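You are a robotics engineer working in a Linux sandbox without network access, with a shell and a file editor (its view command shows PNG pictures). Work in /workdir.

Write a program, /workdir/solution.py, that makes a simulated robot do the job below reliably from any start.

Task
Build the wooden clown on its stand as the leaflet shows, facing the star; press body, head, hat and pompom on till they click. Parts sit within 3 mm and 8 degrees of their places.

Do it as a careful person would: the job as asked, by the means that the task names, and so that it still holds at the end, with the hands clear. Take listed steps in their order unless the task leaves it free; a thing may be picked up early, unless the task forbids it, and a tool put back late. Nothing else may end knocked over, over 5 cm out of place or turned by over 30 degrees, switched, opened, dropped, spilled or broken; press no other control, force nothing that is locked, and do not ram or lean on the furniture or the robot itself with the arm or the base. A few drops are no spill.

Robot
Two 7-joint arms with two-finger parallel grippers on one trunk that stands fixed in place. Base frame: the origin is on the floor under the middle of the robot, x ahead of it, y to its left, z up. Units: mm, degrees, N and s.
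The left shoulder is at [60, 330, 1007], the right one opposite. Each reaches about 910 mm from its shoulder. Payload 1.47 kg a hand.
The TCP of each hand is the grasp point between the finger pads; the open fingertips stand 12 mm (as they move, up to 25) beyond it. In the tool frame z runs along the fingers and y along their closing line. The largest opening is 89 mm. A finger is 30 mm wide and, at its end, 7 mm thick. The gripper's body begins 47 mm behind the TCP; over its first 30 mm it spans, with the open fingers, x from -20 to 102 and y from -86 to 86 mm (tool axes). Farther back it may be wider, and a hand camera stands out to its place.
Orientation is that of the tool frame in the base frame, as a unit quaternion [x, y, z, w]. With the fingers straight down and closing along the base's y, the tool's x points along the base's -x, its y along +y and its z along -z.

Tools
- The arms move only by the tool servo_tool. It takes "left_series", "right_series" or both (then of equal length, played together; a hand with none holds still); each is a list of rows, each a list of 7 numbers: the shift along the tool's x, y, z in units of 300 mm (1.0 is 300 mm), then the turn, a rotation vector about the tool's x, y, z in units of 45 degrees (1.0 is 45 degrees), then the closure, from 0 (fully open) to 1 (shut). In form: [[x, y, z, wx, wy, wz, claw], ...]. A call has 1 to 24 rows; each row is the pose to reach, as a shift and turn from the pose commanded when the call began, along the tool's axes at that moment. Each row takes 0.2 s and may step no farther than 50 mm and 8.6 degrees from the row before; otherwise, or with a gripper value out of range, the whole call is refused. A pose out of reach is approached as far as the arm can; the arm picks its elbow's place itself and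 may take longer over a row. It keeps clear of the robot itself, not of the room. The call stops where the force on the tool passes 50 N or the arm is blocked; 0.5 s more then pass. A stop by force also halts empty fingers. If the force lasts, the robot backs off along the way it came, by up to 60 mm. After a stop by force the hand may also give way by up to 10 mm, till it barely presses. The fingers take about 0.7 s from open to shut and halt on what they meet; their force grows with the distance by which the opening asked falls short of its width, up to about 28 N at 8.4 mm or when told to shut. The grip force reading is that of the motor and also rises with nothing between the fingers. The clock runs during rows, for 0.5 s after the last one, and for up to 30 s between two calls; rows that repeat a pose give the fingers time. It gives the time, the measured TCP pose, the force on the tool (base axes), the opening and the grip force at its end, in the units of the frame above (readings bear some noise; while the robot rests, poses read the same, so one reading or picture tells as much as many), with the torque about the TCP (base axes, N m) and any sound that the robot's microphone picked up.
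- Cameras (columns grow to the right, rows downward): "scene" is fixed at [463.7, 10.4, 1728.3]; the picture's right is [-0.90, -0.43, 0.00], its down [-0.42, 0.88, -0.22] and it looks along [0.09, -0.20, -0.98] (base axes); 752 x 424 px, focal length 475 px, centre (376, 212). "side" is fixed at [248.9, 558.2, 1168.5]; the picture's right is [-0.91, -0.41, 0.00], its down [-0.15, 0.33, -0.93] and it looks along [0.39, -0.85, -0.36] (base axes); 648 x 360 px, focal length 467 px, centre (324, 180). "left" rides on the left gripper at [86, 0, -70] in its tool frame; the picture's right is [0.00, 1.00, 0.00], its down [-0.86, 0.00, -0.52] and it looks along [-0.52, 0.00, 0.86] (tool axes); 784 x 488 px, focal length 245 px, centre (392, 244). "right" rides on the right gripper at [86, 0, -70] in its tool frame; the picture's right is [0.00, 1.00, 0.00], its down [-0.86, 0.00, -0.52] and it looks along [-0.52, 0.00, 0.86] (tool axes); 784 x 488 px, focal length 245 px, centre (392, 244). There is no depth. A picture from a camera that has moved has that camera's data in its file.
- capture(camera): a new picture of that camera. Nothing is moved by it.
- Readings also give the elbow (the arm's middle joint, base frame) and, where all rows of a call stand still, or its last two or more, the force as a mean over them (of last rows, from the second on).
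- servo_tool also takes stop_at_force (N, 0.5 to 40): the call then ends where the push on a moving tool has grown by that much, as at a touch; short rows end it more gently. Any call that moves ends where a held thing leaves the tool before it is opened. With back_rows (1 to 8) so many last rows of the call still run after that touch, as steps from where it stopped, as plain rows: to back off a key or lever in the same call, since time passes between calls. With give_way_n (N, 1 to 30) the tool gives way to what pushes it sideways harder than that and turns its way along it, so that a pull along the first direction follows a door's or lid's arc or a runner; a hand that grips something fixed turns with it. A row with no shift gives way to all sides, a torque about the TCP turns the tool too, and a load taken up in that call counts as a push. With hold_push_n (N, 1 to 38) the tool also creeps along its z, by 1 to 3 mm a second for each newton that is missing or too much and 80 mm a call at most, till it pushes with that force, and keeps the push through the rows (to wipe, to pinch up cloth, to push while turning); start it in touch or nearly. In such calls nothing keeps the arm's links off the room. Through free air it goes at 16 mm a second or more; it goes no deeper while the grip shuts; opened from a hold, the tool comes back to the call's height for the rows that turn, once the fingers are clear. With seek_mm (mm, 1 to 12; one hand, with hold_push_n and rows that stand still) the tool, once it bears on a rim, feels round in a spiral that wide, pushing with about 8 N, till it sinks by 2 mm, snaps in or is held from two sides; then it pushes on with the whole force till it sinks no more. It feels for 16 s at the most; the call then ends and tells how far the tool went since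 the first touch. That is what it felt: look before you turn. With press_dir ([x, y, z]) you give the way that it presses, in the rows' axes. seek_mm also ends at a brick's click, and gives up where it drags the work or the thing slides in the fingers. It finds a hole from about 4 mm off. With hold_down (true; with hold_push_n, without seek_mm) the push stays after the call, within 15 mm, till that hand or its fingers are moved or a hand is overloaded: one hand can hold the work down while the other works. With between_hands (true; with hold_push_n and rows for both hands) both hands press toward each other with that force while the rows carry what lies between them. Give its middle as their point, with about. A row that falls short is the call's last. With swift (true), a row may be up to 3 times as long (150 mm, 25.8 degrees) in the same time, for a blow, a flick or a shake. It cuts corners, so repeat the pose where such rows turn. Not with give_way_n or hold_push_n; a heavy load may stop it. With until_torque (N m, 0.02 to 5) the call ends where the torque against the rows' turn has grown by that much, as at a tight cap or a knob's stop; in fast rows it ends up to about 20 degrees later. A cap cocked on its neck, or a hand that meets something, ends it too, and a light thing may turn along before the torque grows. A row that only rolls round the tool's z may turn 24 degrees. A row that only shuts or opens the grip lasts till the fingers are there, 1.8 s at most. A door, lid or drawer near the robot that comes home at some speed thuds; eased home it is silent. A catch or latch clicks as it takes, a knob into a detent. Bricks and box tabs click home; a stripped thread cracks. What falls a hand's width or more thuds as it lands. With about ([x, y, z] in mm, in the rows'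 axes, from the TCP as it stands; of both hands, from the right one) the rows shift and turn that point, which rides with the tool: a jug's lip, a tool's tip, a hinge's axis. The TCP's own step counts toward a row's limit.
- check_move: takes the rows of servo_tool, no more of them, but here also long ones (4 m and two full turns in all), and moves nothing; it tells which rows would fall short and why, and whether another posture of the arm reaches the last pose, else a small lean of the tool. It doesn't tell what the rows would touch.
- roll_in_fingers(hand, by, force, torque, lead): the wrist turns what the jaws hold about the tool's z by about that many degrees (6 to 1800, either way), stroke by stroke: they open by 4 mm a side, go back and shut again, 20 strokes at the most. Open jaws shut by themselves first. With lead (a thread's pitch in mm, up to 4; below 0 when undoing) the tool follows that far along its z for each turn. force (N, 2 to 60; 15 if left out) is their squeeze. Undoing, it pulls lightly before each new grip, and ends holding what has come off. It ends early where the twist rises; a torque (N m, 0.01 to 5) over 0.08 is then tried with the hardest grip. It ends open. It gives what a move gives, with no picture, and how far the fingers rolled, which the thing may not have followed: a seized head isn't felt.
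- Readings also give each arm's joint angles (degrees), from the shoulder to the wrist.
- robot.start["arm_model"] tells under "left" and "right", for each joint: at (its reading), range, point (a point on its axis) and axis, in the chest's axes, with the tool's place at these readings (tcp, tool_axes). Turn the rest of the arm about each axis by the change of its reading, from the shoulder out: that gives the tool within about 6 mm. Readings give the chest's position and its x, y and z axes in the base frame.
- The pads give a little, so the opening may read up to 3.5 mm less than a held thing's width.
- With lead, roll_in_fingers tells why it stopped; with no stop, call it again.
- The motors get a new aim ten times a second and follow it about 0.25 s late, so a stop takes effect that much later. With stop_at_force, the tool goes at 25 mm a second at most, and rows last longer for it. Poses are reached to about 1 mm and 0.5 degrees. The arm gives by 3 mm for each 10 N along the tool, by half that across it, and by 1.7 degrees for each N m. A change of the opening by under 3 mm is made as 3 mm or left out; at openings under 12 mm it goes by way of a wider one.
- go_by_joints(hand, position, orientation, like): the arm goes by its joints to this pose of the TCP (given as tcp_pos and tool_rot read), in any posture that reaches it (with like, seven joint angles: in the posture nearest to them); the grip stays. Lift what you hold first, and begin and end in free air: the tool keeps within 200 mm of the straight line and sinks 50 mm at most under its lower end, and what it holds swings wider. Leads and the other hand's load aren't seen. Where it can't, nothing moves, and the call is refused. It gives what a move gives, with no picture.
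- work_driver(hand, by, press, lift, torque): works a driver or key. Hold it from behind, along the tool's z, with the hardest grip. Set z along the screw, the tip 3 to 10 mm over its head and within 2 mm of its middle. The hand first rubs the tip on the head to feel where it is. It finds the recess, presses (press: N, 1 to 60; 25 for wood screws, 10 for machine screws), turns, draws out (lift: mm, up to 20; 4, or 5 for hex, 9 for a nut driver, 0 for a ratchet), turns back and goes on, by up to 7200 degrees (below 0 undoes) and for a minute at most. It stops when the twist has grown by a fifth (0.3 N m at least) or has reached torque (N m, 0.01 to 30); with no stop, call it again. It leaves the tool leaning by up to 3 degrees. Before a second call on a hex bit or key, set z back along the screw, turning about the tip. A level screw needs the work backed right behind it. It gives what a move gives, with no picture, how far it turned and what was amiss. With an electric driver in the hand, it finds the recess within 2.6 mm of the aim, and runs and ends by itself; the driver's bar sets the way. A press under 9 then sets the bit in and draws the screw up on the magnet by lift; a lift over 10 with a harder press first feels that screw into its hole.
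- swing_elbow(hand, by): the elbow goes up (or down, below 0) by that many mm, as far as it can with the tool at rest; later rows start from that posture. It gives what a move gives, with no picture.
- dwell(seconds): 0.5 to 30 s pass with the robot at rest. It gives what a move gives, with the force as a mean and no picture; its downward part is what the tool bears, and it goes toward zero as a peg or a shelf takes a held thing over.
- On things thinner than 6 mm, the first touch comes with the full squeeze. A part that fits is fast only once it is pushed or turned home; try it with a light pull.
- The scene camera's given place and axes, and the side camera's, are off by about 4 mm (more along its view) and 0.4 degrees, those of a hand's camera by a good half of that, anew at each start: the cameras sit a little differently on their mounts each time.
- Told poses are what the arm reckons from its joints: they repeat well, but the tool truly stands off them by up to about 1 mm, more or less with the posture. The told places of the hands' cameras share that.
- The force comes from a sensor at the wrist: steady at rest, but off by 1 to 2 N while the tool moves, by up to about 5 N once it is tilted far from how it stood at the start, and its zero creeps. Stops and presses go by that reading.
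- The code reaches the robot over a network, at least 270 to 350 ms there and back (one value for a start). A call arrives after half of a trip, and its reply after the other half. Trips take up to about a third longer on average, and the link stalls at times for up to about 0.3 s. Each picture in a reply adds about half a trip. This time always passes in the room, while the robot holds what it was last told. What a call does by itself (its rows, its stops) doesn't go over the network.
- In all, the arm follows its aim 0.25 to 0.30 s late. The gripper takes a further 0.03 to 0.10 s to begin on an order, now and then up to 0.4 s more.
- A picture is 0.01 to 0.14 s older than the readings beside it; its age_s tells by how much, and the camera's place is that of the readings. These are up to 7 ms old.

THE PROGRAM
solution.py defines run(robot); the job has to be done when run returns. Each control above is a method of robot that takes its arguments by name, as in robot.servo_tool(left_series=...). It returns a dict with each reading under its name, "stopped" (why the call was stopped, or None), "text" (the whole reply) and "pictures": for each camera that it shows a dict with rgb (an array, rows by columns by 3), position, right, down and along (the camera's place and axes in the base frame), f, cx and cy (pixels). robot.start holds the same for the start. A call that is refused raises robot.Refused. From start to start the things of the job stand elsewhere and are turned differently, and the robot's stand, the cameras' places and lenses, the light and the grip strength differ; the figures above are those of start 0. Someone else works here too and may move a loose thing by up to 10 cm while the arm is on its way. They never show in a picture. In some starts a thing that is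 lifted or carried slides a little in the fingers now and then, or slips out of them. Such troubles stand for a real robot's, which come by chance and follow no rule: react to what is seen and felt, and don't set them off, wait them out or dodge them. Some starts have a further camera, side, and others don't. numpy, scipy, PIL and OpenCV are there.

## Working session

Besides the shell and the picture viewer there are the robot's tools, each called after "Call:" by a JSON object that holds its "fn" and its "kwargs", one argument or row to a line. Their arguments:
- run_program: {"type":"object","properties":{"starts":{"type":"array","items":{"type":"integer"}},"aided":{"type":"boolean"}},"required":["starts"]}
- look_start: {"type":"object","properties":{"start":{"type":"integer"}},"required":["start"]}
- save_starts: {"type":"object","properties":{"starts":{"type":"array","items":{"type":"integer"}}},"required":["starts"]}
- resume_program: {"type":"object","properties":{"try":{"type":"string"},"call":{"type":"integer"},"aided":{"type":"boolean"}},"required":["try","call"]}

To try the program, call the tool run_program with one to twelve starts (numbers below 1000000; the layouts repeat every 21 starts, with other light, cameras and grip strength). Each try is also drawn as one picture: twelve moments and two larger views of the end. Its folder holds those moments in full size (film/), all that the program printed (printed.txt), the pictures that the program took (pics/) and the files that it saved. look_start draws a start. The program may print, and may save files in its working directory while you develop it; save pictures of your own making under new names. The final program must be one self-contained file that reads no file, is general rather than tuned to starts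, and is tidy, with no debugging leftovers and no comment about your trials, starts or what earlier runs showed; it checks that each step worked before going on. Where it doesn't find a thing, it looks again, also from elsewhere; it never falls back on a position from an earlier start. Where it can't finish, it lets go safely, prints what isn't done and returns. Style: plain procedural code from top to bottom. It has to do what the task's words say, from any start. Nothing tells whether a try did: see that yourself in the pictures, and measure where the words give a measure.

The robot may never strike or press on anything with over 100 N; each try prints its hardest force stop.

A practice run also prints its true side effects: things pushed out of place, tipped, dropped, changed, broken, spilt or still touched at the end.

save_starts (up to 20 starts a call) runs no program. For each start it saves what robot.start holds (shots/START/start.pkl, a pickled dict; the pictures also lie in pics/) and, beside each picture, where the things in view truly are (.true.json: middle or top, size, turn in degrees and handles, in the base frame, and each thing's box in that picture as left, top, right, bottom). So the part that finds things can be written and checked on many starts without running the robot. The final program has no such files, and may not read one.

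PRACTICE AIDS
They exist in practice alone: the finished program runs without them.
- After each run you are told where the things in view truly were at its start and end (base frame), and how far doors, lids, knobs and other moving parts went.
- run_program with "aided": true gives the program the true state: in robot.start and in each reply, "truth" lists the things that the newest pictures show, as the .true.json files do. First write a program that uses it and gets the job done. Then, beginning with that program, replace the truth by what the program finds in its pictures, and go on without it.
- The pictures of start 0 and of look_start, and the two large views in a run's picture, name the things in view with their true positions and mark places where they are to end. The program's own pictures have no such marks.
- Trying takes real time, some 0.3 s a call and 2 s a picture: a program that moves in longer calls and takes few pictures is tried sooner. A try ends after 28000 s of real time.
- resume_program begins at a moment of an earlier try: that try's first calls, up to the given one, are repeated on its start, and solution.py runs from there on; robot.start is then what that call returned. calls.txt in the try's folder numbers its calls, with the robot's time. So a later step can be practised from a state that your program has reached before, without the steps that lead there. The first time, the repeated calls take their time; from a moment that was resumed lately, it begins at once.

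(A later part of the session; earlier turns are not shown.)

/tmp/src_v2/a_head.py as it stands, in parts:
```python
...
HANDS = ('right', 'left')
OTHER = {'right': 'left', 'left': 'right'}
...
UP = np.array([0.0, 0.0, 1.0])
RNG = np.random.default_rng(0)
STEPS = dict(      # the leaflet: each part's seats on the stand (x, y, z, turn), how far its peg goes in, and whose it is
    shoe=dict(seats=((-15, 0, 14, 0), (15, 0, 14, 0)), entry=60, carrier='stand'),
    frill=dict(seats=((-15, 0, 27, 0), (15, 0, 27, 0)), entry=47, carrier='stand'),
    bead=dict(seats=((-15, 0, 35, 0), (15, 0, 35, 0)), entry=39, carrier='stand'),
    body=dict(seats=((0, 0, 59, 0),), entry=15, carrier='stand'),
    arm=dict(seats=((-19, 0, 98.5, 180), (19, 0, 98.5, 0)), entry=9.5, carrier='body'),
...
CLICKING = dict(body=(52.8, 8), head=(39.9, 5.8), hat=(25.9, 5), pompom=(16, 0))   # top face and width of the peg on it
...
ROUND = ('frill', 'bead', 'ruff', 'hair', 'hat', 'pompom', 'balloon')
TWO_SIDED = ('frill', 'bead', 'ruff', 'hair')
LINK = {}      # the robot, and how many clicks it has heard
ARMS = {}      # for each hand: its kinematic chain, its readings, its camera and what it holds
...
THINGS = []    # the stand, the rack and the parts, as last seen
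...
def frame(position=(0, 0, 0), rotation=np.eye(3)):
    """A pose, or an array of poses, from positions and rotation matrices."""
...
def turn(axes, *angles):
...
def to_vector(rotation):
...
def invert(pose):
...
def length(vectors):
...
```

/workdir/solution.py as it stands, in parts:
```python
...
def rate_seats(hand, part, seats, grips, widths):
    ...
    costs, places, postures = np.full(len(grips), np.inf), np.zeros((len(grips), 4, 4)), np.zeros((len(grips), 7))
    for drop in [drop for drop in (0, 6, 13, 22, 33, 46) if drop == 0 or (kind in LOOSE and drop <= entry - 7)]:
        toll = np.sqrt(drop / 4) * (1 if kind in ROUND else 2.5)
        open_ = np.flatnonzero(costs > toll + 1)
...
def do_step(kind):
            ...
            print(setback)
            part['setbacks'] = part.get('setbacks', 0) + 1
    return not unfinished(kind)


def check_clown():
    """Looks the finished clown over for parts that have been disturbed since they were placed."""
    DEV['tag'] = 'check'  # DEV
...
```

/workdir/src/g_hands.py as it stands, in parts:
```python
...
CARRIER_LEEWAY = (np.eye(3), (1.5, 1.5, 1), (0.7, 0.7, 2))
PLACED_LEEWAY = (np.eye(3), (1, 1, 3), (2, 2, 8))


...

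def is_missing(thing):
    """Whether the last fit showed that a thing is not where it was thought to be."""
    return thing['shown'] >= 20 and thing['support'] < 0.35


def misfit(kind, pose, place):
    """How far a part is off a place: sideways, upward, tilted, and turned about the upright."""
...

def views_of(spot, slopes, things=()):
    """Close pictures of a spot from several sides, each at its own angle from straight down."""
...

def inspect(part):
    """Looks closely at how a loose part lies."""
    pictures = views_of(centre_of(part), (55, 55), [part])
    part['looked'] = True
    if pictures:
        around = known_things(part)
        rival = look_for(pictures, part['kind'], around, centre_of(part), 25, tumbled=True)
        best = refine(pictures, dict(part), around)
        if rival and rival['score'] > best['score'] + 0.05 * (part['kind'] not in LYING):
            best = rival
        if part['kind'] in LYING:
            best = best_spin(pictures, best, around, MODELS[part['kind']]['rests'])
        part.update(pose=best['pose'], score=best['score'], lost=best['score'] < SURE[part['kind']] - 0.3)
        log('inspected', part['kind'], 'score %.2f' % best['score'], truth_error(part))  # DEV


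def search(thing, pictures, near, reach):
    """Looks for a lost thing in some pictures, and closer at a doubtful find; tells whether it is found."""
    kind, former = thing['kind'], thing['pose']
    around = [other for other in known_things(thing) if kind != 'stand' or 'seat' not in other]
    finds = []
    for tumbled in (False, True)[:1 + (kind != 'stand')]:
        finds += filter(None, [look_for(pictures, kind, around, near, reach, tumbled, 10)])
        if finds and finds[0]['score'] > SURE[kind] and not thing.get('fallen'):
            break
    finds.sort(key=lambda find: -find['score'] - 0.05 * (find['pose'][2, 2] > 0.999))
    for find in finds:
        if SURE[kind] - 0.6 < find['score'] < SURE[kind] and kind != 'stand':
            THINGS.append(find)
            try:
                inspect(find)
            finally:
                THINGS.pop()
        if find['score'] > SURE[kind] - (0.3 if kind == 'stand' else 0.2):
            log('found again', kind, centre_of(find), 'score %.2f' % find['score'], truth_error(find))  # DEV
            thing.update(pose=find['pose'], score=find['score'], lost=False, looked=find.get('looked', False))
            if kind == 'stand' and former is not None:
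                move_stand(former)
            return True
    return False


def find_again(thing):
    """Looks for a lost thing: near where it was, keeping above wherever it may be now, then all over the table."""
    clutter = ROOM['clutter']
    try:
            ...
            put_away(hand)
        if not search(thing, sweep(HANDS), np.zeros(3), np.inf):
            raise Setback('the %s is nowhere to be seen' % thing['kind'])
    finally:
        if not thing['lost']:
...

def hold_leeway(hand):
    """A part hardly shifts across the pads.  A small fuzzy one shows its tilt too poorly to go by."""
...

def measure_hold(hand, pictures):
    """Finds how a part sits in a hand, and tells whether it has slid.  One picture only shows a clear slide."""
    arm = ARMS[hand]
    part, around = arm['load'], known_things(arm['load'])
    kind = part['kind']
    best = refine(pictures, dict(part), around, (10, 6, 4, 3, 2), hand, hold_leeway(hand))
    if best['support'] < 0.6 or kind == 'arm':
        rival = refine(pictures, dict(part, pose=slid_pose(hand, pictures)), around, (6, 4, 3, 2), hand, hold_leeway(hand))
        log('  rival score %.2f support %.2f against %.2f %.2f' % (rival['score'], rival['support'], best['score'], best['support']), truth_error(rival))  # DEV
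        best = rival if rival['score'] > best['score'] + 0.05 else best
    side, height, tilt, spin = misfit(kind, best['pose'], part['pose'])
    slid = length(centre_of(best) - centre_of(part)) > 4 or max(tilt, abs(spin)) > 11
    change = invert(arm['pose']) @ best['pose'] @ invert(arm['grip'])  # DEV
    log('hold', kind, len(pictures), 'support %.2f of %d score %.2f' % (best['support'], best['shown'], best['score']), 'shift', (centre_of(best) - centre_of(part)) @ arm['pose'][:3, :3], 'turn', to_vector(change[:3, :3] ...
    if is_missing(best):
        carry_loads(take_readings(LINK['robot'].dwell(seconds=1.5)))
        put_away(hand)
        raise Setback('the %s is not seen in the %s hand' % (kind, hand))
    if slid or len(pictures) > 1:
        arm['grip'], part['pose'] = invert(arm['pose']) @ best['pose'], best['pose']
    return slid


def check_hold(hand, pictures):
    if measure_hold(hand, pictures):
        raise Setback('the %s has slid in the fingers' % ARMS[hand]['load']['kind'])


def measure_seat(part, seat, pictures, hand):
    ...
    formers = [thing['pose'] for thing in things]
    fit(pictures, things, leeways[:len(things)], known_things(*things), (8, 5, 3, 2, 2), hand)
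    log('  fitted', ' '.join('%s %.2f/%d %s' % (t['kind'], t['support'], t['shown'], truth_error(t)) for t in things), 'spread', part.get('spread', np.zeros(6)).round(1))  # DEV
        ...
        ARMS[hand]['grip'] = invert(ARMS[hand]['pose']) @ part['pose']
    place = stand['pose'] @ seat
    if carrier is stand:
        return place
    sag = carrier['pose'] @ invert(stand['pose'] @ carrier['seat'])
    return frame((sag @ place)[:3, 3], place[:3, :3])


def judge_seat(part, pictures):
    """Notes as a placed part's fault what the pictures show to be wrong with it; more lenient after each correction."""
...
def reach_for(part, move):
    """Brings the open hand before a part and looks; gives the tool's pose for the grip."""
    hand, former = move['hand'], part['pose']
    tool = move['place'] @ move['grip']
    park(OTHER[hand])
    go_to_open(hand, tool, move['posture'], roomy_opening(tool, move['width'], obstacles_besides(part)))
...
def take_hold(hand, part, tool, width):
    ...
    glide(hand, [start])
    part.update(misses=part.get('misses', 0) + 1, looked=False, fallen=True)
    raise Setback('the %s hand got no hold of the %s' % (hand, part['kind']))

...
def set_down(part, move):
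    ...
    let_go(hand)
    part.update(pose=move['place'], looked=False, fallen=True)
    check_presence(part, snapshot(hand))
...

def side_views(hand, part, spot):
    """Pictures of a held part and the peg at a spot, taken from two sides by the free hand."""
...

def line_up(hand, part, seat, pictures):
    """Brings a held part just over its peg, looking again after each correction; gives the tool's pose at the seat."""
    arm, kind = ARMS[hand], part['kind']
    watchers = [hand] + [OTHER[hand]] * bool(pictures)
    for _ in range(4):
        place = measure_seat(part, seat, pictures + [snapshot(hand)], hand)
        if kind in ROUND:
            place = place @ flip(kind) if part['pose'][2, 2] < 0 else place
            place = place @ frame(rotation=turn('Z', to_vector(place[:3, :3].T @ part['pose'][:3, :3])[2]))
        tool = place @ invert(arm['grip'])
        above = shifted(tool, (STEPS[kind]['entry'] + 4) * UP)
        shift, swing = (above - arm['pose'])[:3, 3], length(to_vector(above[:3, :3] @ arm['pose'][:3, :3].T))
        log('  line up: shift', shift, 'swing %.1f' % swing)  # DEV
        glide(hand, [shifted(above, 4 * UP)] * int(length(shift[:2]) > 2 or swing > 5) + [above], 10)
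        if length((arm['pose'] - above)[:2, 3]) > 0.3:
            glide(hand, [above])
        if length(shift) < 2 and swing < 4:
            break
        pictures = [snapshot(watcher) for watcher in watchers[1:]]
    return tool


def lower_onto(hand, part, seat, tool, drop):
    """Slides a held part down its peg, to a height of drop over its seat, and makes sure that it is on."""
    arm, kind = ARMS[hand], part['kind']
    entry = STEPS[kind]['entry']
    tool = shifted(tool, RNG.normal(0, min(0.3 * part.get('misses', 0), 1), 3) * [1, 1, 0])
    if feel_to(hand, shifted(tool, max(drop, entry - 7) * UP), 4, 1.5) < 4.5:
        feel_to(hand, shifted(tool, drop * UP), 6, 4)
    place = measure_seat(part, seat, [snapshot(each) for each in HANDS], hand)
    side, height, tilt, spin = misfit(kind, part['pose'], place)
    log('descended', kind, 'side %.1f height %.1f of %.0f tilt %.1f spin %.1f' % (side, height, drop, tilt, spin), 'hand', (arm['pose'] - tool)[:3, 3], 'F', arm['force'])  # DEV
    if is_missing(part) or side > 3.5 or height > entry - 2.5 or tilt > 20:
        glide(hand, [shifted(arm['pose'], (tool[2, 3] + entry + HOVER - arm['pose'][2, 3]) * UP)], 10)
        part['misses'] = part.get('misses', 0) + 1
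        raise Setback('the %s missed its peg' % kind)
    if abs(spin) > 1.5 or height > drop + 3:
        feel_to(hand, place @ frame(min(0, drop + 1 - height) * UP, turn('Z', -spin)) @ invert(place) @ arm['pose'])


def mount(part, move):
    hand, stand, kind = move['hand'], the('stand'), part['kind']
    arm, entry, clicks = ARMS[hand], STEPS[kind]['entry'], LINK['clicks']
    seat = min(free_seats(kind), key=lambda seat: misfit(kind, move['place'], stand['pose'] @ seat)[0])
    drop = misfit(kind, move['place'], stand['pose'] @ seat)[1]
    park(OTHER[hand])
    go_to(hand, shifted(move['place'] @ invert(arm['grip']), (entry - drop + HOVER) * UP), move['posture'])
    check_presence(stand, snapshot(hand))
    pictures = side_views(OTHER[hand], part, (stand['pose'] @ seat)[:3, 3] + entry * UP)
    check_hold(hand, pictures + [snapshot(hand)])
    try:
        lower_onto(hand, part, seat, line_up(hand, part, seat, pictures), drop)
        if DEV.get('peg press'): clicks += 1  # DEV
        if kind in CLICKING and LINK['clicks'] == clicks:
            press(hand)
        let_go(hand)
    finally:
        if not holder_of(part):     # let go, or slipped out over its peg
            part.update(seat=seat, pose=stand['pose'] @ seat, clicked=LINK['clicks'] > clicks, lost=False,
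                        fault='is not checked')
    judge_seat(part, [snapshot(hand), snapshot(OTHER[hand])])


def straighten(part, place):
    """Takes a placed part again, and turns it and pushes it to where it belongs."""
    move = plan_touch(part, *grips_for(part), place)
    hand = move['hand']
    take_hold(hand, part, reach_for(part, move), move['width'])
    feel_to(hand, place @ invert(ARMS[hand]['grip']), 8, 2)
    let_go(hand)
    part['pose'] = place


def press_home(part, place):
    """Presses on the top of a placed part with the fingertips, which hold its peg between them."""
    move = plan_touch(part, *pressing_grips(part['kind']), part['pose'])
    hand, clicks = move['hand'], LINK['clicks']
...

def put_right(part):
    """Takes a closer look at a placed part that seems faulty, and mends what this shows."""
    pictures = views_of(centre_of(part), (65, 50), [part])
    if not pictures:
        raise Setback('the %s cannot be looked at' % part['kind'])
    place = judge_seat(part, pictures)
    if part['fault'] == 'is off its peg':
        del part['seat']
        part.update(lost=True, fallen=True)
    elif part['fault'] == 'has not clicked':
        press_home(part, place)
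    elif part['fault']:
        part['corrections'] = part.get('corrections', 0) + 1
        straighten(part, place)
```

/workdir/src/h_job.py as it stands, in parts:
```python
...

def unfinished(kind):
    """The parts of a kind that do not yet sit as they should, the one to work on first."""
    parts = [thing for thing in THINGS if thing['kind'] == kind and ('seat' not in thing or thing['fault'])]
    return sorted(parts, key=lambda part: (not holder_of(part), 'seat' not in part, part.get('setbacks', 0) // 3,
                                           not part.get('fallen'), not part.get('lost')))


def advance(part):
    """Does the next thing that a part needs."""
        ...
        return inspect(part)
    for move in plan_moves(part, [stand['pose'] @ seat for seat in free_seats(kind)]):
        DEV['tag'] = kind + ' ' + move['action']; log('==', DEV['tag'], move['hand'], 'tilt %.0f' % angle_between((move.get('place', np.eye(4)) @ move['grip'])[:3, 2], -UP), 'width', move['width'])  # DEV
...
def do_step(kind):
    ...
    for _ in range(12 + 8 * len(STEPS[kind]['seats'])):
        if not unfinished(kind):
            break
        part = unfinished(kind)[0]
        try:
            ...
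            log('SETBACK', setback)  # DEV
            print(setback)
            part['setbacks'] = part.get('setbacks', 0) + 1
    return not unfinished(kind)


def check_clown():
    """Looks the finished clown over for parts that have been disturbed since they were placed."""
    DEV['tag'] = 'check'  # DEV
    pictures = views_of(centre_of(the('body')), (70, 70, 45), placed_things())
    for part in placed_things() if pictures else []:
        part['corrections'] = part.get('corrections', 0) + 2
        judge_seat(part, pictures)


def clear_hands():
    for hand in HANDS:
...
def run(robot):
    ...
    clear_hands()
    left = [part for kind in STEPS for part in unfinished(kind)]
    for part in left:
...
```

```bash
cd /workdir && cat > /tmp/e2.py <<'E'
from ed import *
sub('g_hands',"PLACED_LEEWAY = (np.eye(3), (1, 1, 3), (2, 2, 8))\n","""PLACED_LEEWAY = (np.eye(3), (1, 1, 1.5), (2, 2, 8))
PLAIN = ('stand', 'shoe', 'body', 'head', 'arm', 'balloon')     # these show a sharp outline from all sides
""")
func('g_hands','is_missing','''
def is_missing(thing):
    """Whether the last fit showed that a thing is not where it was thought to be."""
    least = 0.55 if thing['kind'] == 'stand' else 0.42 if thing['kind'] in PLAIN else 0.3
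    return thing['shown'] >= 25 and thing['support'] < least
''')
sub('g_hands','''def views_of(spot''','''def aligned(kind, place, pose):
    """A place, turned as a round part already is."""
    if kind not in ROUND:
        return place
    place = place @ flip(kind) if kind in TWO_SIDED and pose[2, 2] < 0 else place
    return place @ frame(rotation=turn('Z', to_vector(place[:3, :3].T @ pose[:3, :3])[2]))


def place_of(kind, seat):
    """Where a seat is now: on what carries it, and turned as the stand has it."""
    stand, carrier = the('stand'), the(STEPS[kind]['carrier'])
    place = stand['pose'] @ seat
    if carrier is not stand:
        place[:3, 3] = (carrier['pose'] @ invert(carrier['seat']) @ seat)[:3, 3]
    return place


def views_of(spot''')
func('g_hands','inspect','''
def inspect(part):
    """Looks closely at how a loose part lies."""
    kind = part['kind']
    pictures = views_of(centre_of(part), (62, 62, 62) if kind == 'shoe' else (55, 55), [part])
    part['looked'] = True
    if pictures:
        around = known_things(part)
        rival = look_for(pictures, kind, around, centre_of(part), 25, anywhere=True)
        best = refine(pictures, dict(part), around)
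        if rival and rival['score'] > best['score'] + 0.05 * (kind not in LYING):
            best = rival
        if kind in LYING:
            best = best_spin(pictures, best, around, MODELS[kind]['rests'])
        best = settle(pictures, best, around)
        part.update(pose=best['pose'], score=best['score'], lost=best['score'] < SURE[kind] - 0.3)
        log('inspected', kind, 'score %.2f' % best['score'], truth_error(part))  # DEV
''')
func('g_hands','search','''
def search(thing, pictures, near, reach):
    """Looks for a lost thing in some pictures, and closer at a doubtful find; tells whether it is found."""
    kind, former = thing['kind'], thing['pose']
    around = [other for other in known_things(thing) if kind != 'stand' or 'seat' not in other]
    finds = []
    for anywhere in (False, True)[:1 + (kind != 'stand')]:
        finds += filter(None, [look_for(pictures, kind, around, near, reach, anywhere, 10)])
        if finds and finds[0]['score'] > SURE[kind] and not thing.get('fallen'):
            break
    finds.sort(key=lambda find: -find['score'] - 0.05 * (find['pose'][2, 2] > 0.999))
    for i, find in enumerate(finds):
        fresh = i == 0 or length(centre_of(find) - centre_of(finds[0])) > 25
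        if SURE[kind] - 0.55 < find['score'] < SURE[kind] and kind != 'stand' and fresh:
            THINGS.append(find)
            try:
                inspect(find)
            finally:
                THINGS.pop()
        if fresh and find['score'] > SURE[kind] - (0.3 if kind == 'stand' else 0.2):
            log('found again', kind, centre_of(find), 'score %.2f' % find['score'], truth_error(find))  # DEV
            thing.update(pose=find['pose'], score=find['score'], lost=False, looked=find.get('looked', False))
            if 'seat' in thing and misfit(kind, thing['pose'], place_of(kind, thing['seat']))[0] > 4:
                del thing['seat']
            if kind == 'stand' and former is not None:
                move_stand(former)
            return True
    return False
''')
sub('g_hands','''        if not search(thing, sweep(HANDS), np.zeros(3), np.inf):
''','''        if not search(thing, sweep(HANDS), np.zeros(3), np.inf):
            thing.update(lost='seat' not in thing, searches=thing.get('searches', 0) + 1)
''')
func('g_hands','hold_leeway','''
def hold_leeway(hand, snug=True):
    """How far a held part may be off: snugly as it was gripped, or after sliding along the pads."""
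    return (ARMS[hand]['pose'][:3, :3], *(((1.2, 0.5, 1.0), (1.2, 1.2, 1.2)) if snug else ((3, 0.5, 3), (4, 8, 4))))
''')
func('g_hands','measure_hold','''
def measure_hold(hand, pictures):
    """Finds how a part sits in a hand, and tells whether it has slid much.  One picture only shows a clear slide."""
    arm = ARMS[hand]
    part, around = arm['load'], known_things(arm['load'])
    kind = part['kind']
    best = snug = refine(pictures, dict(part), around, (4, 3, 2, 2), hand, hold_leeway(hand))
    margin = (0.03 if kind in PLAIN else 0.1) * (1 + (len(pictures) == 1))
    for pose in [part['pose']] + ([slid_pose(hand, pictures)] if snug['support'] < 0.7 or kind == 'arm' else []):
        rival = refine(pictures, dict(part, pose=pose), around, (8, 6, 4, 3, 2), hand, hold_leeway(hand, False))
        log('  rival score %.2f support %.2f against %.2f %.2f' % (rival['score'], rival['support'], best['score'], best['support']), truth_error(rival))  # DEV
        if rival['support'] > max(best['support'] + margin, 0.5) and rival['score'] > best['score']:
            best = rival
    side, height, tilt, spin = misfit(kind, best['pose'], part['pose'])
    slid = length(centre_of(best) - centre_of(part)) > 4 or max(tilt, abs(spin)) > 11
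    change = invert(arm['pose']) @ best['pose'] @ invert(arm['grip'])  # DEV
    log('hold', kind, len(pictures), 'support %.2f of %d score %.2f' % (best['support'], best['shown'], best['score']), 'shift', (centre_of(best) - centre_of(part)) @ arm['pose'][:3, :3], 'turn', to_vector(change[:3, :3]), truth_error(best), 'LOOSE' * (best is not snug), 'SLID' * int(slid))  # DEV
    if is_missing(best):
        carry_loads(take_readings(LINK['robot'].dwell(seconds=1.5)))
        if abs(arm['opening'] - arm['width']) > 4 or len(pictures) > 1 and best['support'] < 0.25:
            put_away(hand)
            raise Setback('the %s is not seen in the %s hand' % (kind, hand))
    elif best is not snug or len(pictures) > 1:
        arm['grip'], part['pose'] = invert(arm['pose']) @ best['pose'], best['pose']
        return slid
    return False
''')
sub('g_hands',"known_things(*things), (8, 5, 3, 2, 2), hand)","known_things(*things), (6, 4, 3, 2, 2), hand)")
sub('g_hands','''    place = stand['pose'] @ seat
    if carrier is stand:
        return place
    sag = carrier['pose'] @ invert(stand['pose'] @ carrier['seat'])
    return frame((sag @ place)[:3, 3], place[:3, :3])
''','''    return place_of(part['kind'], seat)
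''')
func('g_hands','judge_seat','''
def hanging_pose(kind, place, pictures):
    """Of the poses in which a part may hang on its peg, the one that best agrees with the pictures."""
    count, entry = 500, STEPS[kind]['entry']
    steps = np.c_[RNG.uniform(0, entry, count), RNG.normal(0, 3, (count, 2)), RNG.uniform(-180, 180, count)]
    steps[::2, 0] = 0
    for scale in (1, 0.4, 0):
        poses = place @ frame(np.clip(steps[:, :1], 0, entry + 2) * UP, turn('XYZ', *steps[:, 1:].T))
        order = np.argsort(-likeness(pictures, kind, poses))
        steps = steps[order[np.arange(count) % 10]] + RNG.normal(0, scale, (count, 4)) * (3, 3, 3, 8)
    return poses[order[0]]


def judge_seat(part, pictures):
    """Notes as a placed part's fault what the pictures show to be wrong with it; more lenient after each correction."""
    kind, hand, around = part['kind'], pictures[0]['hand'], known_things(part)
    part['pose'] = place_of(kind, part['seat'])
    place = measure_seat(part, part['seat'], pictures, hand)
    if part['support'] < 0.75:
        rival = dict(kind=kind, pose=hanging_pose(kind, place, pictures))
        refine(pictures, rival, around, (4, 3, 2, 2), hand, (np.eye(3), (1, 1, 2), (4, 4, 8)))
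        log('  hanging support %.2f against %.2f' % (rival['support'], part['support']), truth_error(rival))  # DEV
        if rival['support'] > max(part['support'] + 0.1, 0.5):
            part.update(pose=rival['pose'], support=rival['support'])
    side, height, tilt, spin = misfit(kind, part['pose'], place)
    leniency = min(part.get('corrections', 0), 3)
    if is_missing(part) or side > 4 or tilt > 25:
        part['fault'] = 'is off its peg'
    elif kind in CLICKING and not part['clicked']:
        part['fault'] = 'has not clicked'
    elif height > 2.1 + 0.3 * leniency or abs(spin) > 3.5 + 1.3 * leniency:
        part['fault'] = 'sits askew'
    else:
        part['fault'] = None
    log('SEAT', kind, 'side %.1f height %.1f tilt %.1f spin %.1f' % (side, height, tilt, spin), part['fault'], 'TRUE', true_seat(part))  # DEV
    return place
''')
sub('g_hands',"""    hand, former = move['hand'], part['pose']
    tool = move['place'] @ move['grip']
""","""    hand, former = move['hand'], move['place']
    tool, part['pose'] = former @ move['grip'], former
""")
sub('g_hands',"part.update(misses=part.get('misses', 0) + 1, looked=False, fallen=True)\n    raise Setback('the %s hand got","part.update(misses=part.get('misses', 0) + 1, looked=False, fallen=True)\n    raise Setback('the %s hand got")
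sub('g_hands',"part.update(pose=move['place'], looked=False, fallen=True)","part.update(pose=move['place'], looked=False, fallen=abs(move['place'][2, 2]) < 0.999)")
func('g_hands','side_views','''
def side_views(hand, part, spot, coming):
    """Pictures of a held part and the peg at a spot, taken from two sides by the free hand."""
    pictures, carrier = [], the(STEPS[part['kind']]['carrier'])
    for side in (-35, 35):
        ideal = aim(heading(spot - ARMS[hand]['pivots'][0]) + side, 70)[:, 2]
        try:
            pictures.append(watch(hand, spot + 5 * UP, ideal, [part, carrier], pictures, coming))
        except NoWay:
            break
    return pictures
''')
func('g_hands','line_up','''
def line_up(hand, part, seat, pictures):
    """Brings a held part just over its peg, looking again after each correction; gives the tool's pose at the seat."""
    arm, kind = ARMS[hand], part['kind']
    watching = bool(pictures)
    for _ in range(4):
        pictures = pictures + [snapshot(hand)]
        check_hold(hand, pictures)
        tool = aligned(kind, measure_seat(part, seat, pictures, hand), part['pose']) @ invert(arm['grip'])
        above = shifted(tool, (STEPS[kind]['entry'] + 4) * UP)
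        shift, swing = (above - arm['pose'])[:3, 3], length(to_vector(above[:3, :3] @ arm['pose'][:3, :3].T))
        log('  line up: shift', shift, 'swing %.1f' % swing)  # DEV
        glide(hand, [shifted(above, 4 * UP)] * int(length(shift[:2]) > 2 or swing > 5) + [above], 10)
        if length((arm['pose'] - above)[:2, 3]) > 0.3:
            glide(hand, [above])
        if length(shift) < 2 and swing < 4:
            break
        pictures = [snapshot(OTHER[hand])] if watching else []
    return tool
''')
func('g_hands','lower_onto','''
def lower_onto(hand, part, seat, tool, drop):
    """Slides a held part down its peg, to a height of drop over its seat, and makes sure that it is on."""
    arm, kind = ARMS[hand], part['kind']
    entry = STEPS[kind]['entry']
    tool = shifted(tool, RNG.normal(0, min(0.4 * part.get('misses', 0), 1), 3) * [1, 1, 0])
    if feel_to(hand, shifted(tool, max(drop, entry - 7) * UP), 4, 1.5) < 4.5:
        feel_to(hand, shifted(tool, drop * UP), 6, 4)
    for _ in range(3):
        pictures = [snapshot(each) for each in HANDS]
        measure_hold(hand, pictures)
        place = measure_seat(part, seat, pictures, hand)
        side, height, tilt, spin = misfit(kind, part['pose'], place)
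        log('descended', kind, 'side %.1f height %.1f of %.0f tilt %.1f spin %.1f' % (side, height, drop, tilt, spin), 'hand', (arm['pose'] - tool)[:3, 3], 'F', arm['force'])  # DEV
        if side > 3.5 or height > entry - 2.5 or tilt > 25:
            break
        middle, upright = centre_of(part) if kind in ROUND else part['pose'][:3, 3], aligned(kind, place, part['pose'])
        swing = upright[:3, :3] @ part['pose'][:3, :3].T if tilt > 4 else turn('Z', -spin)
        goal = frame(middle, swing) @ shifted(arm['pose'], -middle)
        if tilt > 4 or abs(spin) > 1.5:
            feel_to(hand, goal)
        if height < drop + 3 or feel_to(hand, shifted(goal, (drop - height) * UP), 8, 3) < 2:
            return
    else:
        if kind != 'shoe' or height < 25:
            return
    glide(hand, [shifted(arm['pose'], (tool[2, 3] + entry + HOVER - arm['pose'][2, 3]) * UP)], 6)
    part['misses'] = part.get('misses', 0) + 1
    if part['misses'] % 3 == 0:
        put_away(hand)
    raise Setback('the %s missed its peg' % kind)
''')
func('g_hands','mount','''
def mount(part, move):
    hand, stand, kind = move['hand'], the('stand'), part['kind']
    arm, entry, clicks = ARMS[hand], STEPS[kind]['entry'], LINK['clicks']
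    seat = min(free_seats(kind), key=lambda seat: misfit(kind, move['place'], place_of(kind, seat))[0])
    drop = max(0, misfit(kind, move['place'], place_of(kind, seat))[1])
    tool = move['place'] @ invert(arm['grip'])
    coming = inverse(hand, np.array([tool, backed(tool, BACK_OFF)]), move['posture'], 14)[0]
    park(OTHER[hand])
    try:
        go_to(hand, shifted(tool, (entry - drop + HOVER) * UP), move['posture'])
        check_presence(stand, snapshot(hand))
        pictures = side_views(OTHER[hand], part, place_of(kind, seat)[:3, 3] + entry * UP, coming)
        lower_onto(hand, part, seat, line_up(hand, part, seat, pictures), drop)
        if DEV.get('peg press'): clicks += 1  # DEV
        if kind in CLICKING and LINK['clicks'] == clicks:
            press(hand)
        let_go(hand)
    finally:
        if not holder_of(part) and misfit(kind, part['pose'], place_of(kind, seat))[0] < 8:    # let go, or slipped out
            part.update(seat=seat, pose=place_of(kind, seat), clicked=LINK['clicks'] > clicks, lost=False,
                        fault='is not checked')
    judge_seat(part, [snapshot(hand), snapshot(OTHER[hand])])
''')
func('g_hands','straighten','''
def straighten(part, place):
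    """Takes a placed part again, and turns it and pushes it to where it belongs."""
    kind = part['kind']
    move = plan_touch(part, *grips_for(part), aligned(kind, place, part['pose']))
    hand = move['hand']
    take_hold(hand, part, reach_for(part, move), move['width'])
    goal = aligned(kind, place, part['pose']) @ invert(ARMS[hand]['grip'])
    feel_to(hand, shifted(goal, max(0, misfit(kind, part['pose'], place)[1]) * UP), 8, 2)
    feel_to(hand, goal, 8, 2)
    let_go(hand)
    part['pose'] = place
''')
func('g_hands','put_right','''
def put_right(part):
    """Takes a closer look at a placed part that seems faulty, and mends what this shows."""
    pictures = views_of(centre_of(part), (68, 55), [part])
    place = judge_seat(part, pictures) if pictures else part['pose']
    if part['fault']:
        part['corrections'] = part.get('corrections', 0) + 1
    if part['fault'] == 'is off its peg':
        part.update(lost=True, fallen=True)
    elif part['fault'] == 'has not clicked':
        press_home(part, place)
    elif part['fault'] == 'sits askew':
        straighten(part, place)
''')
func('h_job','unfinished','''
def unfinished(kind):
    """The parts of a kind that are still to be worked on, the most pressing first."""
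    parts = [thing for thing in THINGS if thing['kind'] == kind
             and ('seat' not in thing or thing['fault'] and thing.get('corrections', 0) + thing.get('searches', 0) < 5)]
    return sorted(parts, key=lambda part: (not holder_of(part), 'seat' not in part, part.get('setbacks', 0) // 3,
                                           not part.get('fallen'), not part.get('lost')))
''')
sub('h_job',"plan_moves(part, [stand['pose'] @ seat for seat in free_seats(kind)])","plan_moves(part, [place_of(kind, seat) for seat in free_seats(kind)])")
sub('h_job',"""        if not unfinished(kind):
            break
""","""        if not unfinished(kind) or any(thing.get('lost') and thing.get('searches', 0) > 1
                                       for thing in unfinished(kind) + [the('stand')]):
            break
""")
func('h_job','check_clown','''
def check_clown():
    """Looks the finished clown over for parts that have been turned or knocked off since they were placed."""
    DEV['tag'] = 'check'  # DEV
    parts = [part for part in placed_things() if part['kind'] in ('shoe', 'arm', 'head', 'pompom', 'balloon')]
    pictures = views_of(centre_of(the('body')), (70, 70, 45), placed_things())
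    for part in parts if pictures else []:
        part['corrections'] = 1
        judge_seat(part, pictures)
''')
sub('h_job',"left = [part for kind in STEPS for part in unfinished(kind)]","left = [thing for thing in THINGS if thing['kind'] in STEPS and ('seat' not in thing or thing['fault'])]")
sub('h_job',"""            print(setback)
            part['setbacks']""","""            print(setback)
            DEV['setbacks'] = DEV.get('setbacks', 0) + 1  # DEV
            if DEV['setbacks'] > 14 or LINK['time'] > 2600: return False  # DEV
            part['setbacks']""")
E
./py /tmp/e2.py && ./py build.py && (./py /tmp/tp.py 12,0,3,4 & ./py /tmp/tp.py 5,6,7,10; wait)
```

```text
2320 lines
5 49s shoe:RM0 shoe:RM26 frill:RM60 frill:RM60 bead:LM45 bead:RM45 body:R>LM15p10 arm:L>RM45 arm:FAIL(no hand ca) ruff:RM45 head:R>LM30p10 hair:RM45 hat:RM45p10 pompom:RM45p10 balloon:RM60
12 55s shoe:RM0 shoe:R_RM0 frill:RM15 frill:RM60 bead:RM45 bead:RM45 body:R_RM45p10 arm:RM70 arm:R>L>RM30 ruff:RM30 head:L>RM30p10 hair:RM45 hat:RM45p10 pompom:RM45p10 balloon:RM60
0 51s shoe:RM30^46 shoe:RM0 frill:RM60 frill:RM15 bead:RM45 bead:RM45 body:RM90p10 arm:RM71 arm:RM67 ruff:RM45 head:R>LM30p10 hair:RM45 hat:RM15p10 pompom:RM45p10 balloon:RM45
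6 59s shoe:LM60^46 shoe:RM28 frill:RM15 frill:RM15 bead:RM45 bead:RM45 body:R_RM45p10 arm:L>RM30 arm:L>RM30 ruff:RM45 head:L>RM30p10(12s) hair:RM45 hat:LM45p10 pompom:RM45p20 balloon:RM45
7 39s shoe:RM0 shoe:RM25 frill:RM60 frill:RM15 bead:RM15 bead:RM45 body:RM28p10 arm:LM73 arm:L>R>LM45 ruff:RM45 head:RM89p10 hair:RM45 hat:RM15p10 pompom:RM45p10 balloon:RM45
3 57s shoe:RM0 shoe:R_RM0 frill:RM60 frill:RM15 bead:RM45 bead:RM45 body:R>LM30p10 arm:LM73 arm:L>RM45 ruff:RM45 head:R>LM30p10 hair:RM45 hat:RM45p10 pompom:RM45p10 balloon:RM60
4 31s shoe:RM0 shoe:RM30 frill:RM60 frill:RM15 bead:RM45 bead:RM45 body:RM75p10 arm:FAIL(no hand ca) arm:R>LM49 ruff:RM45 head:RM89p10 hair:RM45 hat:RM15p10 pompom:LM30p10 balloon:RM45
10 48s shoe:RM0 shoe:RM0 frill:RM60 frill:RM60 bead:RM45 bead:RM15 body:L>RM30p10 arm:FAIL(no hand ca) arm:LM60 ruff:RM45 head:L>RM0p10(12s) hair:RM45 hat:RM45p10 pompom:RM45p10 balloon:RM60
```

```bash
cd /workdir && cat > /tmp/e3.py <<'E'
from ed import *
sub('f_plan',"""    for drop in [drop for drop in (0, 6, 13, 22, 33, 46) if drop == 0 or (kind in LOOSE and drop <= entry - 7)]:
""","""    highest = 22 if kind == 'shoe' else (entry - 7) * (kind in LOOSE)
    for drop in [drop for drop in (0, 6, 13, 22, 33) if drop <= highest]:
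""")
sub('h_job',"""            part['setbacks'] = part.get('setbacks', 0) + 1
""","""            part['setbacks'] = part.get('setbacks', 0) + 1
        except Exception:  # DEV
            import traceback; log('EXCEPTION', traceback.format_exc()); print(traceback.format_exc()[-300:])  # DEV
            DEV['setbacks'] = DEV.get('setbacks', 0) + 5  # DEV
            if DEV['setbacks'] > 14: return False  # DEV
""")
E
./py /tmp/e3.py && ./py build.py && python3 -m pyflakes solution.py 2>&1 | head; cat > /tmp/t10.py <<'E'
from dev import *
run='013_start0'
s=restore(run,'p104'); part=[t for t in THINGS if t['kind']=='bead' and 'seat' in t][0]
judge_seat(part,pics(run,103,104)); judge_seat(part,pics(run,105,106))
s=restore(run,'p097'); ARMS['right']['width']=25.6; measure_hold('right',pics(run,95,96,97))
s=restore(run,'p085'); ARMS['right']['width']=25.8; measure_hold('right',pics(run,82,83,85))
s=restore(run,'p048'); part=[t for t in THINGS if t['kind']=='shoe' and 'seat' not in t][0]
t0=time.time(); f=look_for(pics(run,47,48),'shoe',known_things(part),centre_of(part),25,anywhere=True); print(truth_error(f),time.time()-t0)
run='013_start12'
s=restore(run,'p021')
for t in s['truth']:
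    if 'shoe' in t['name']: print(t)
lost=[t for t in THINGS if t.get('lost')][0]
t0=time.time(); f=look_for(pics(run,19,20,21),'shoe',known_things(lost),centre_of(lost),190,anywhere=True,seeds=10); print(truth_error(f),time.time()-t0)
E
./py /tmp/t10.py 2>&1 | cut -c1-200
```

```text
2325 lines
python3.13: No module named pyflakes
[0|1]   fitted bead 0.24/264 <err [ 4.7  -0.95  1.83] tilt 1/0 yaw 0> stand 0.93/256 <err [ 0.59 -0.8   0.05] tilt 0/0 yaw -0> spread [0.5 0.4 0.6 1.7 1.7 7.3]
[0|2]   hanging support 0.70 against 0.24 <err [-0.26 -1.37 -0.24] tilt 2/0 yaw 0>
[0|2] SEAT bead side 0.3 height -0.6 tilt 2.3 spin 0.0 None TRUE [-15.5   -0.79  47.  ] size [26.0, 26.0, 24.0] tilt 0 yaw -85
[0|2]   fitted bead 0.89/552 <err [-0.14 -1.62  0.14] tilt 0/0 yaw 0> stand 0.92/390 <err [ 0.31 -1.1  -0.1 ] tilt 0/0 yaw -0> spread [0.3 0.2 0.2 0.4 0.5 3.3]
[0|2] SEAT bead side 0.4 height -0.1 tilt 0.3 spin 0.0 None TRUE [-15.5   -0.79  47.  ] size [26.0, 26.0, 24.0] tilt 0 yaw -85
[0|2]   rival score 1.40 support 0.79 against 1.41 0.79 <err [ 0.16 -0.88  0.41] tilt 1/0 yaw 0>
[0|2] hold bead 3 support 0.79 of 539 score 1.41 shift [ 0.18 -0.06  0.17] turn [-0.2   0.56 -0.05] <err [ 0.14 -0.85  0.41] tilt 0/0 yaw 0>  
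[0|2]   rival score 0.72 support 0.61 against 0.65 0.53 <err [-1.04 -0.92  1.67] tilt 5/0 yaw 0>
[0|2]   rival score 0.74 support 0.60 against 0.65 0.53 <err [ 1.15 -1.31 -1.89] tilt 14/0 yaw 0>
[0|2] hold frill 3 support 0.53 of 152 score 0.65 shift [ 0.16  0.   -0.12] turn [-0.19  0.04 -0.1 ] <err [-0.85 -0.92  1.75] tilt 0/0 yaw 0>  
[0|3]   settle shoe tilt 175 support 0.88 score 1.71 -> ['-1 0.79 1.56', '1 0.95 1.62']
[0|3]   settle shoe tilt 175 support 0.88 score 1.71 -> ['-1 0.79 1.56', '1 0.95 1.62']
[0|4]   settle shoe tilt 175 support 0.88 score 1.71 -> ['-1 0.79 1.56', '1 0.95 1.62']
[0|4]   candidate shoe [584.75 -70.84 745.86] tilt 0 score 1.62 support 0.95
[0|4]   candidate shoe [584.75 -70.84 745.86] tilt 0 score 1.62 support 0.95
[0|4]   candidate shoe [584.75 -70.84 745.86] tilt 0 score 1.62 support 0.95
<err [ 0.51 -1.27 -0.39] tilt 0/0 yaw -0> 1.2571451663970947
{'name': 'clown shoe', 'centre': [666.0, -114.0, 761.0], 'size': [23.0, 41.0, 13.0], 'yaw': -35.0, 'tilt': 0, 'foot_top_z': [754.0, 767.0]}
{'name': 'clown shoe', 'centre': [805.0, -83.0, 747.0], 'size': [23.0, 41.0, 13.0], 'yaw': 122.0, 'tilt': 0, 'foot_top_z': [740.0, 753.0]}
[0|6]   settle shoe tilt 175 support 0.79 score 1.72 -> ['-1 0.67 1.48', '1 0.57 1.22']
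[0|6]   settle shoe tilt 174 support 0.81 score 1.72 -> ['-1 0.67 1.48', '1 0.57 1.22']
[0|7]   settle shoe tilt 175 support 0.82 score 1.72 -> ['-1 0.67 1.48', '1 0.57 1.22']
[0|7]   candidate shoe [ 666.4  -113.57  760.53] tilt 175 score 1.72 support 0.79
[0|7]   candidate shoe [ 666.43 -113.61  760.69] tilt 174 score 1.72 support 0.81
[0|7]   candidate shoe [ 666.47 -113.63  760.62] tilt 175 score 1.72 support 0.82
<err [ 0.79  0.98 -1.16] tilt 175/0 yaw 0> 3.2668583393096924
```

```bash
cd /workdir && ls && wc -l src/*.py && ./py build.py && ls runs | tail -20
```

```text
ba_dev.py
build.py
calfit.py
crops.py
dev.py
e1.py
e2.py
e3.py
e4.py
e5.py
ed.py
geo.py
groups.py
kin.py
lib0.py
lib1.py
mont.py
pics
py
runs
shapefit.py
shapes.tpl
shapevals.pkl
shots
show_truth.py
solution.py
src
start0
x_collect.py
x_survey.py
   106 src/a_head.py
    28 src/a_log.py
    54 src/b_shapes.py
    41 src/b_shapes2.py
    86 src/b_shapes3.py
   300 src/c_vision.py
   196 src/c_vision2.py
   355 src/d_arms.py
   168 src/e_survey.py
   287 src/f_plan.py
   587 src/g_hands.py
    93 src/h_job.py
  2301 total
2325 lines
002_start0
003_start0
004_start12
005_start12
006_start12
007_start13
007_start2
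008_start10
008_start11
008_start14
008_start7
008_start8
009_start0
009_start7
010_start12
011_start12
012_start12
013_start0
013_start12
```

```bash
cd /workdir && cat src/h_job.py
```

```text
# ---------------------------------------------------------------- the job

ACTIONS = {'pick': pick, 'pass': pass_over, 'set down': set_down, 'mount': mount}


def free_seats(kind):
    taken = [thing['seat'][0, 3] for thing in placed_things() if thing['kind'] == kind]
    return [frame(seat[:3], turn('Z', seat[3])) for seat in STEPS[kind]['seats'] if seat[0] not in taken]


def unfinished(kind):
    """The parts of a kind that are still to be worked on, the most pressing first."""
    parts = [thing for thing in THINGS if thing['kind'] == kind
             and ('seat' not in thing or thing['fault'] and thing.get('corrections', 0) + thing.get('searches', 0) < 5)]
    return sorted(parts, key=lambda part: (not holder_of(part), 'seat' not in part, part.get('setbacks', 0) // 3,
                                           not part.get('fallen'), not part.get('lost')))


def advance(part):
    """Does the next thing that a part needs."""
    kind, stand = part['kind'], the('stand')
    if stand.get('lost'):
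        return find_again(stand)
    if part.get('lost'):
        return find_again(part)
    if 'seat' in part:
        return put_right(part)
    doubtful = kind in ('arm', 'head') or part.get('fallen') or part['score'] < SURE[kind]
    if doubtful and not part.get('looked') and not holder_of(part):
        return inspect(part)
    for move in plan_moves(part, [place_of(kind, seat) for seat in free_seats(kind)]):
        DEV['tag'] = kind + ' ' + move['action']; log('==', DEV['tag'], move['hand'], 'tilt %.0f' % angle_between((move.get('place', np.eye(4)) @ move['grip'])[:3, 2], -UP), 'width', move['width'])  # DEV
        ACTIONS[move['action']](part, move)


def do_step(kind):
    """Works on the parts of one step of the leaflet; tells whether they all sit as they should."""
    for _ in range(12 + 8 * len(STEPS[kind]['seats'])):
        if not unfinished(kind) or any(thing.get('lost') and thing.get('searches', 0) > 1
                                       for thing in unfinished(kind) + [the('stand')]):
            break
        part = unfinished(kind)[0]
        try:
            advance(part)
        except Setback as setback:
            log('SETBACK', setback)  # DEV
            print(setback)
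            DEV['setbacks'] = DEV.get('setbacks', 0) + 1  # DEV
            if DEV['setbacks'] > 14 or LINK['time'] > 2600: return False  # DEV
            part['setbacks'] = part.get('setbacks', 0) + 1
        except Exception:  # DEV
            import traceback; log('EXCEPTION', traceback.format_exc()); print(traceback.format_exc()[-300:])  # DEV
            DEV['setbacks'] = DEV.get('setbacks', 0) + 5  # DEV
            if DEV['setbacks'] > 14: return False  # DEV
    return not unfinished(kind)


def check_clown():
    """Looks the finished clown over for parts that have been turned or knocked off since they were placed."""
    DEV['tag'] = 'check'  # DEV
    parts = [part for part in placed_things() if part['kind'] in ('shoe', 'arm', 'head', 'pompom', 'balloon')]
    pictures = views_of(centre_of(the('body')), (70, 70, 45), placed_things())
    for part in parts if pictures else []:
        part['corrections'] = 1
        judge_seat(part, pictures)


def clear_hands():
    for hand in HANDS:
        try:
            put_away(hand)
            park(hand)
        except Setback as setback:
            print(setback)


def run(robot):
    LINK['robot'] = robot
    build_models()
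    build_colour_table()
    load_arms(robot.start)
    try:
        survey(robot.start)
        if all(do_step(kind) for kind in STEPS):
            check_clown()
            all(do_step(kind) for kind in STEPS)
    except Setback as setback:
        print(setback)
    clear_hands()
    left = [thing for thing in THINGS if thing['kind'] in STEPS and ('seat' not in thing or thing['fault'])]
    for part in left:
        print('not done: the %s %s' % (part['kind'], part['fault'] if 'seat' in part else 'is not mounted'))
    print('the clown is built' if THINGS and not left else 'the clown is not finished')
```

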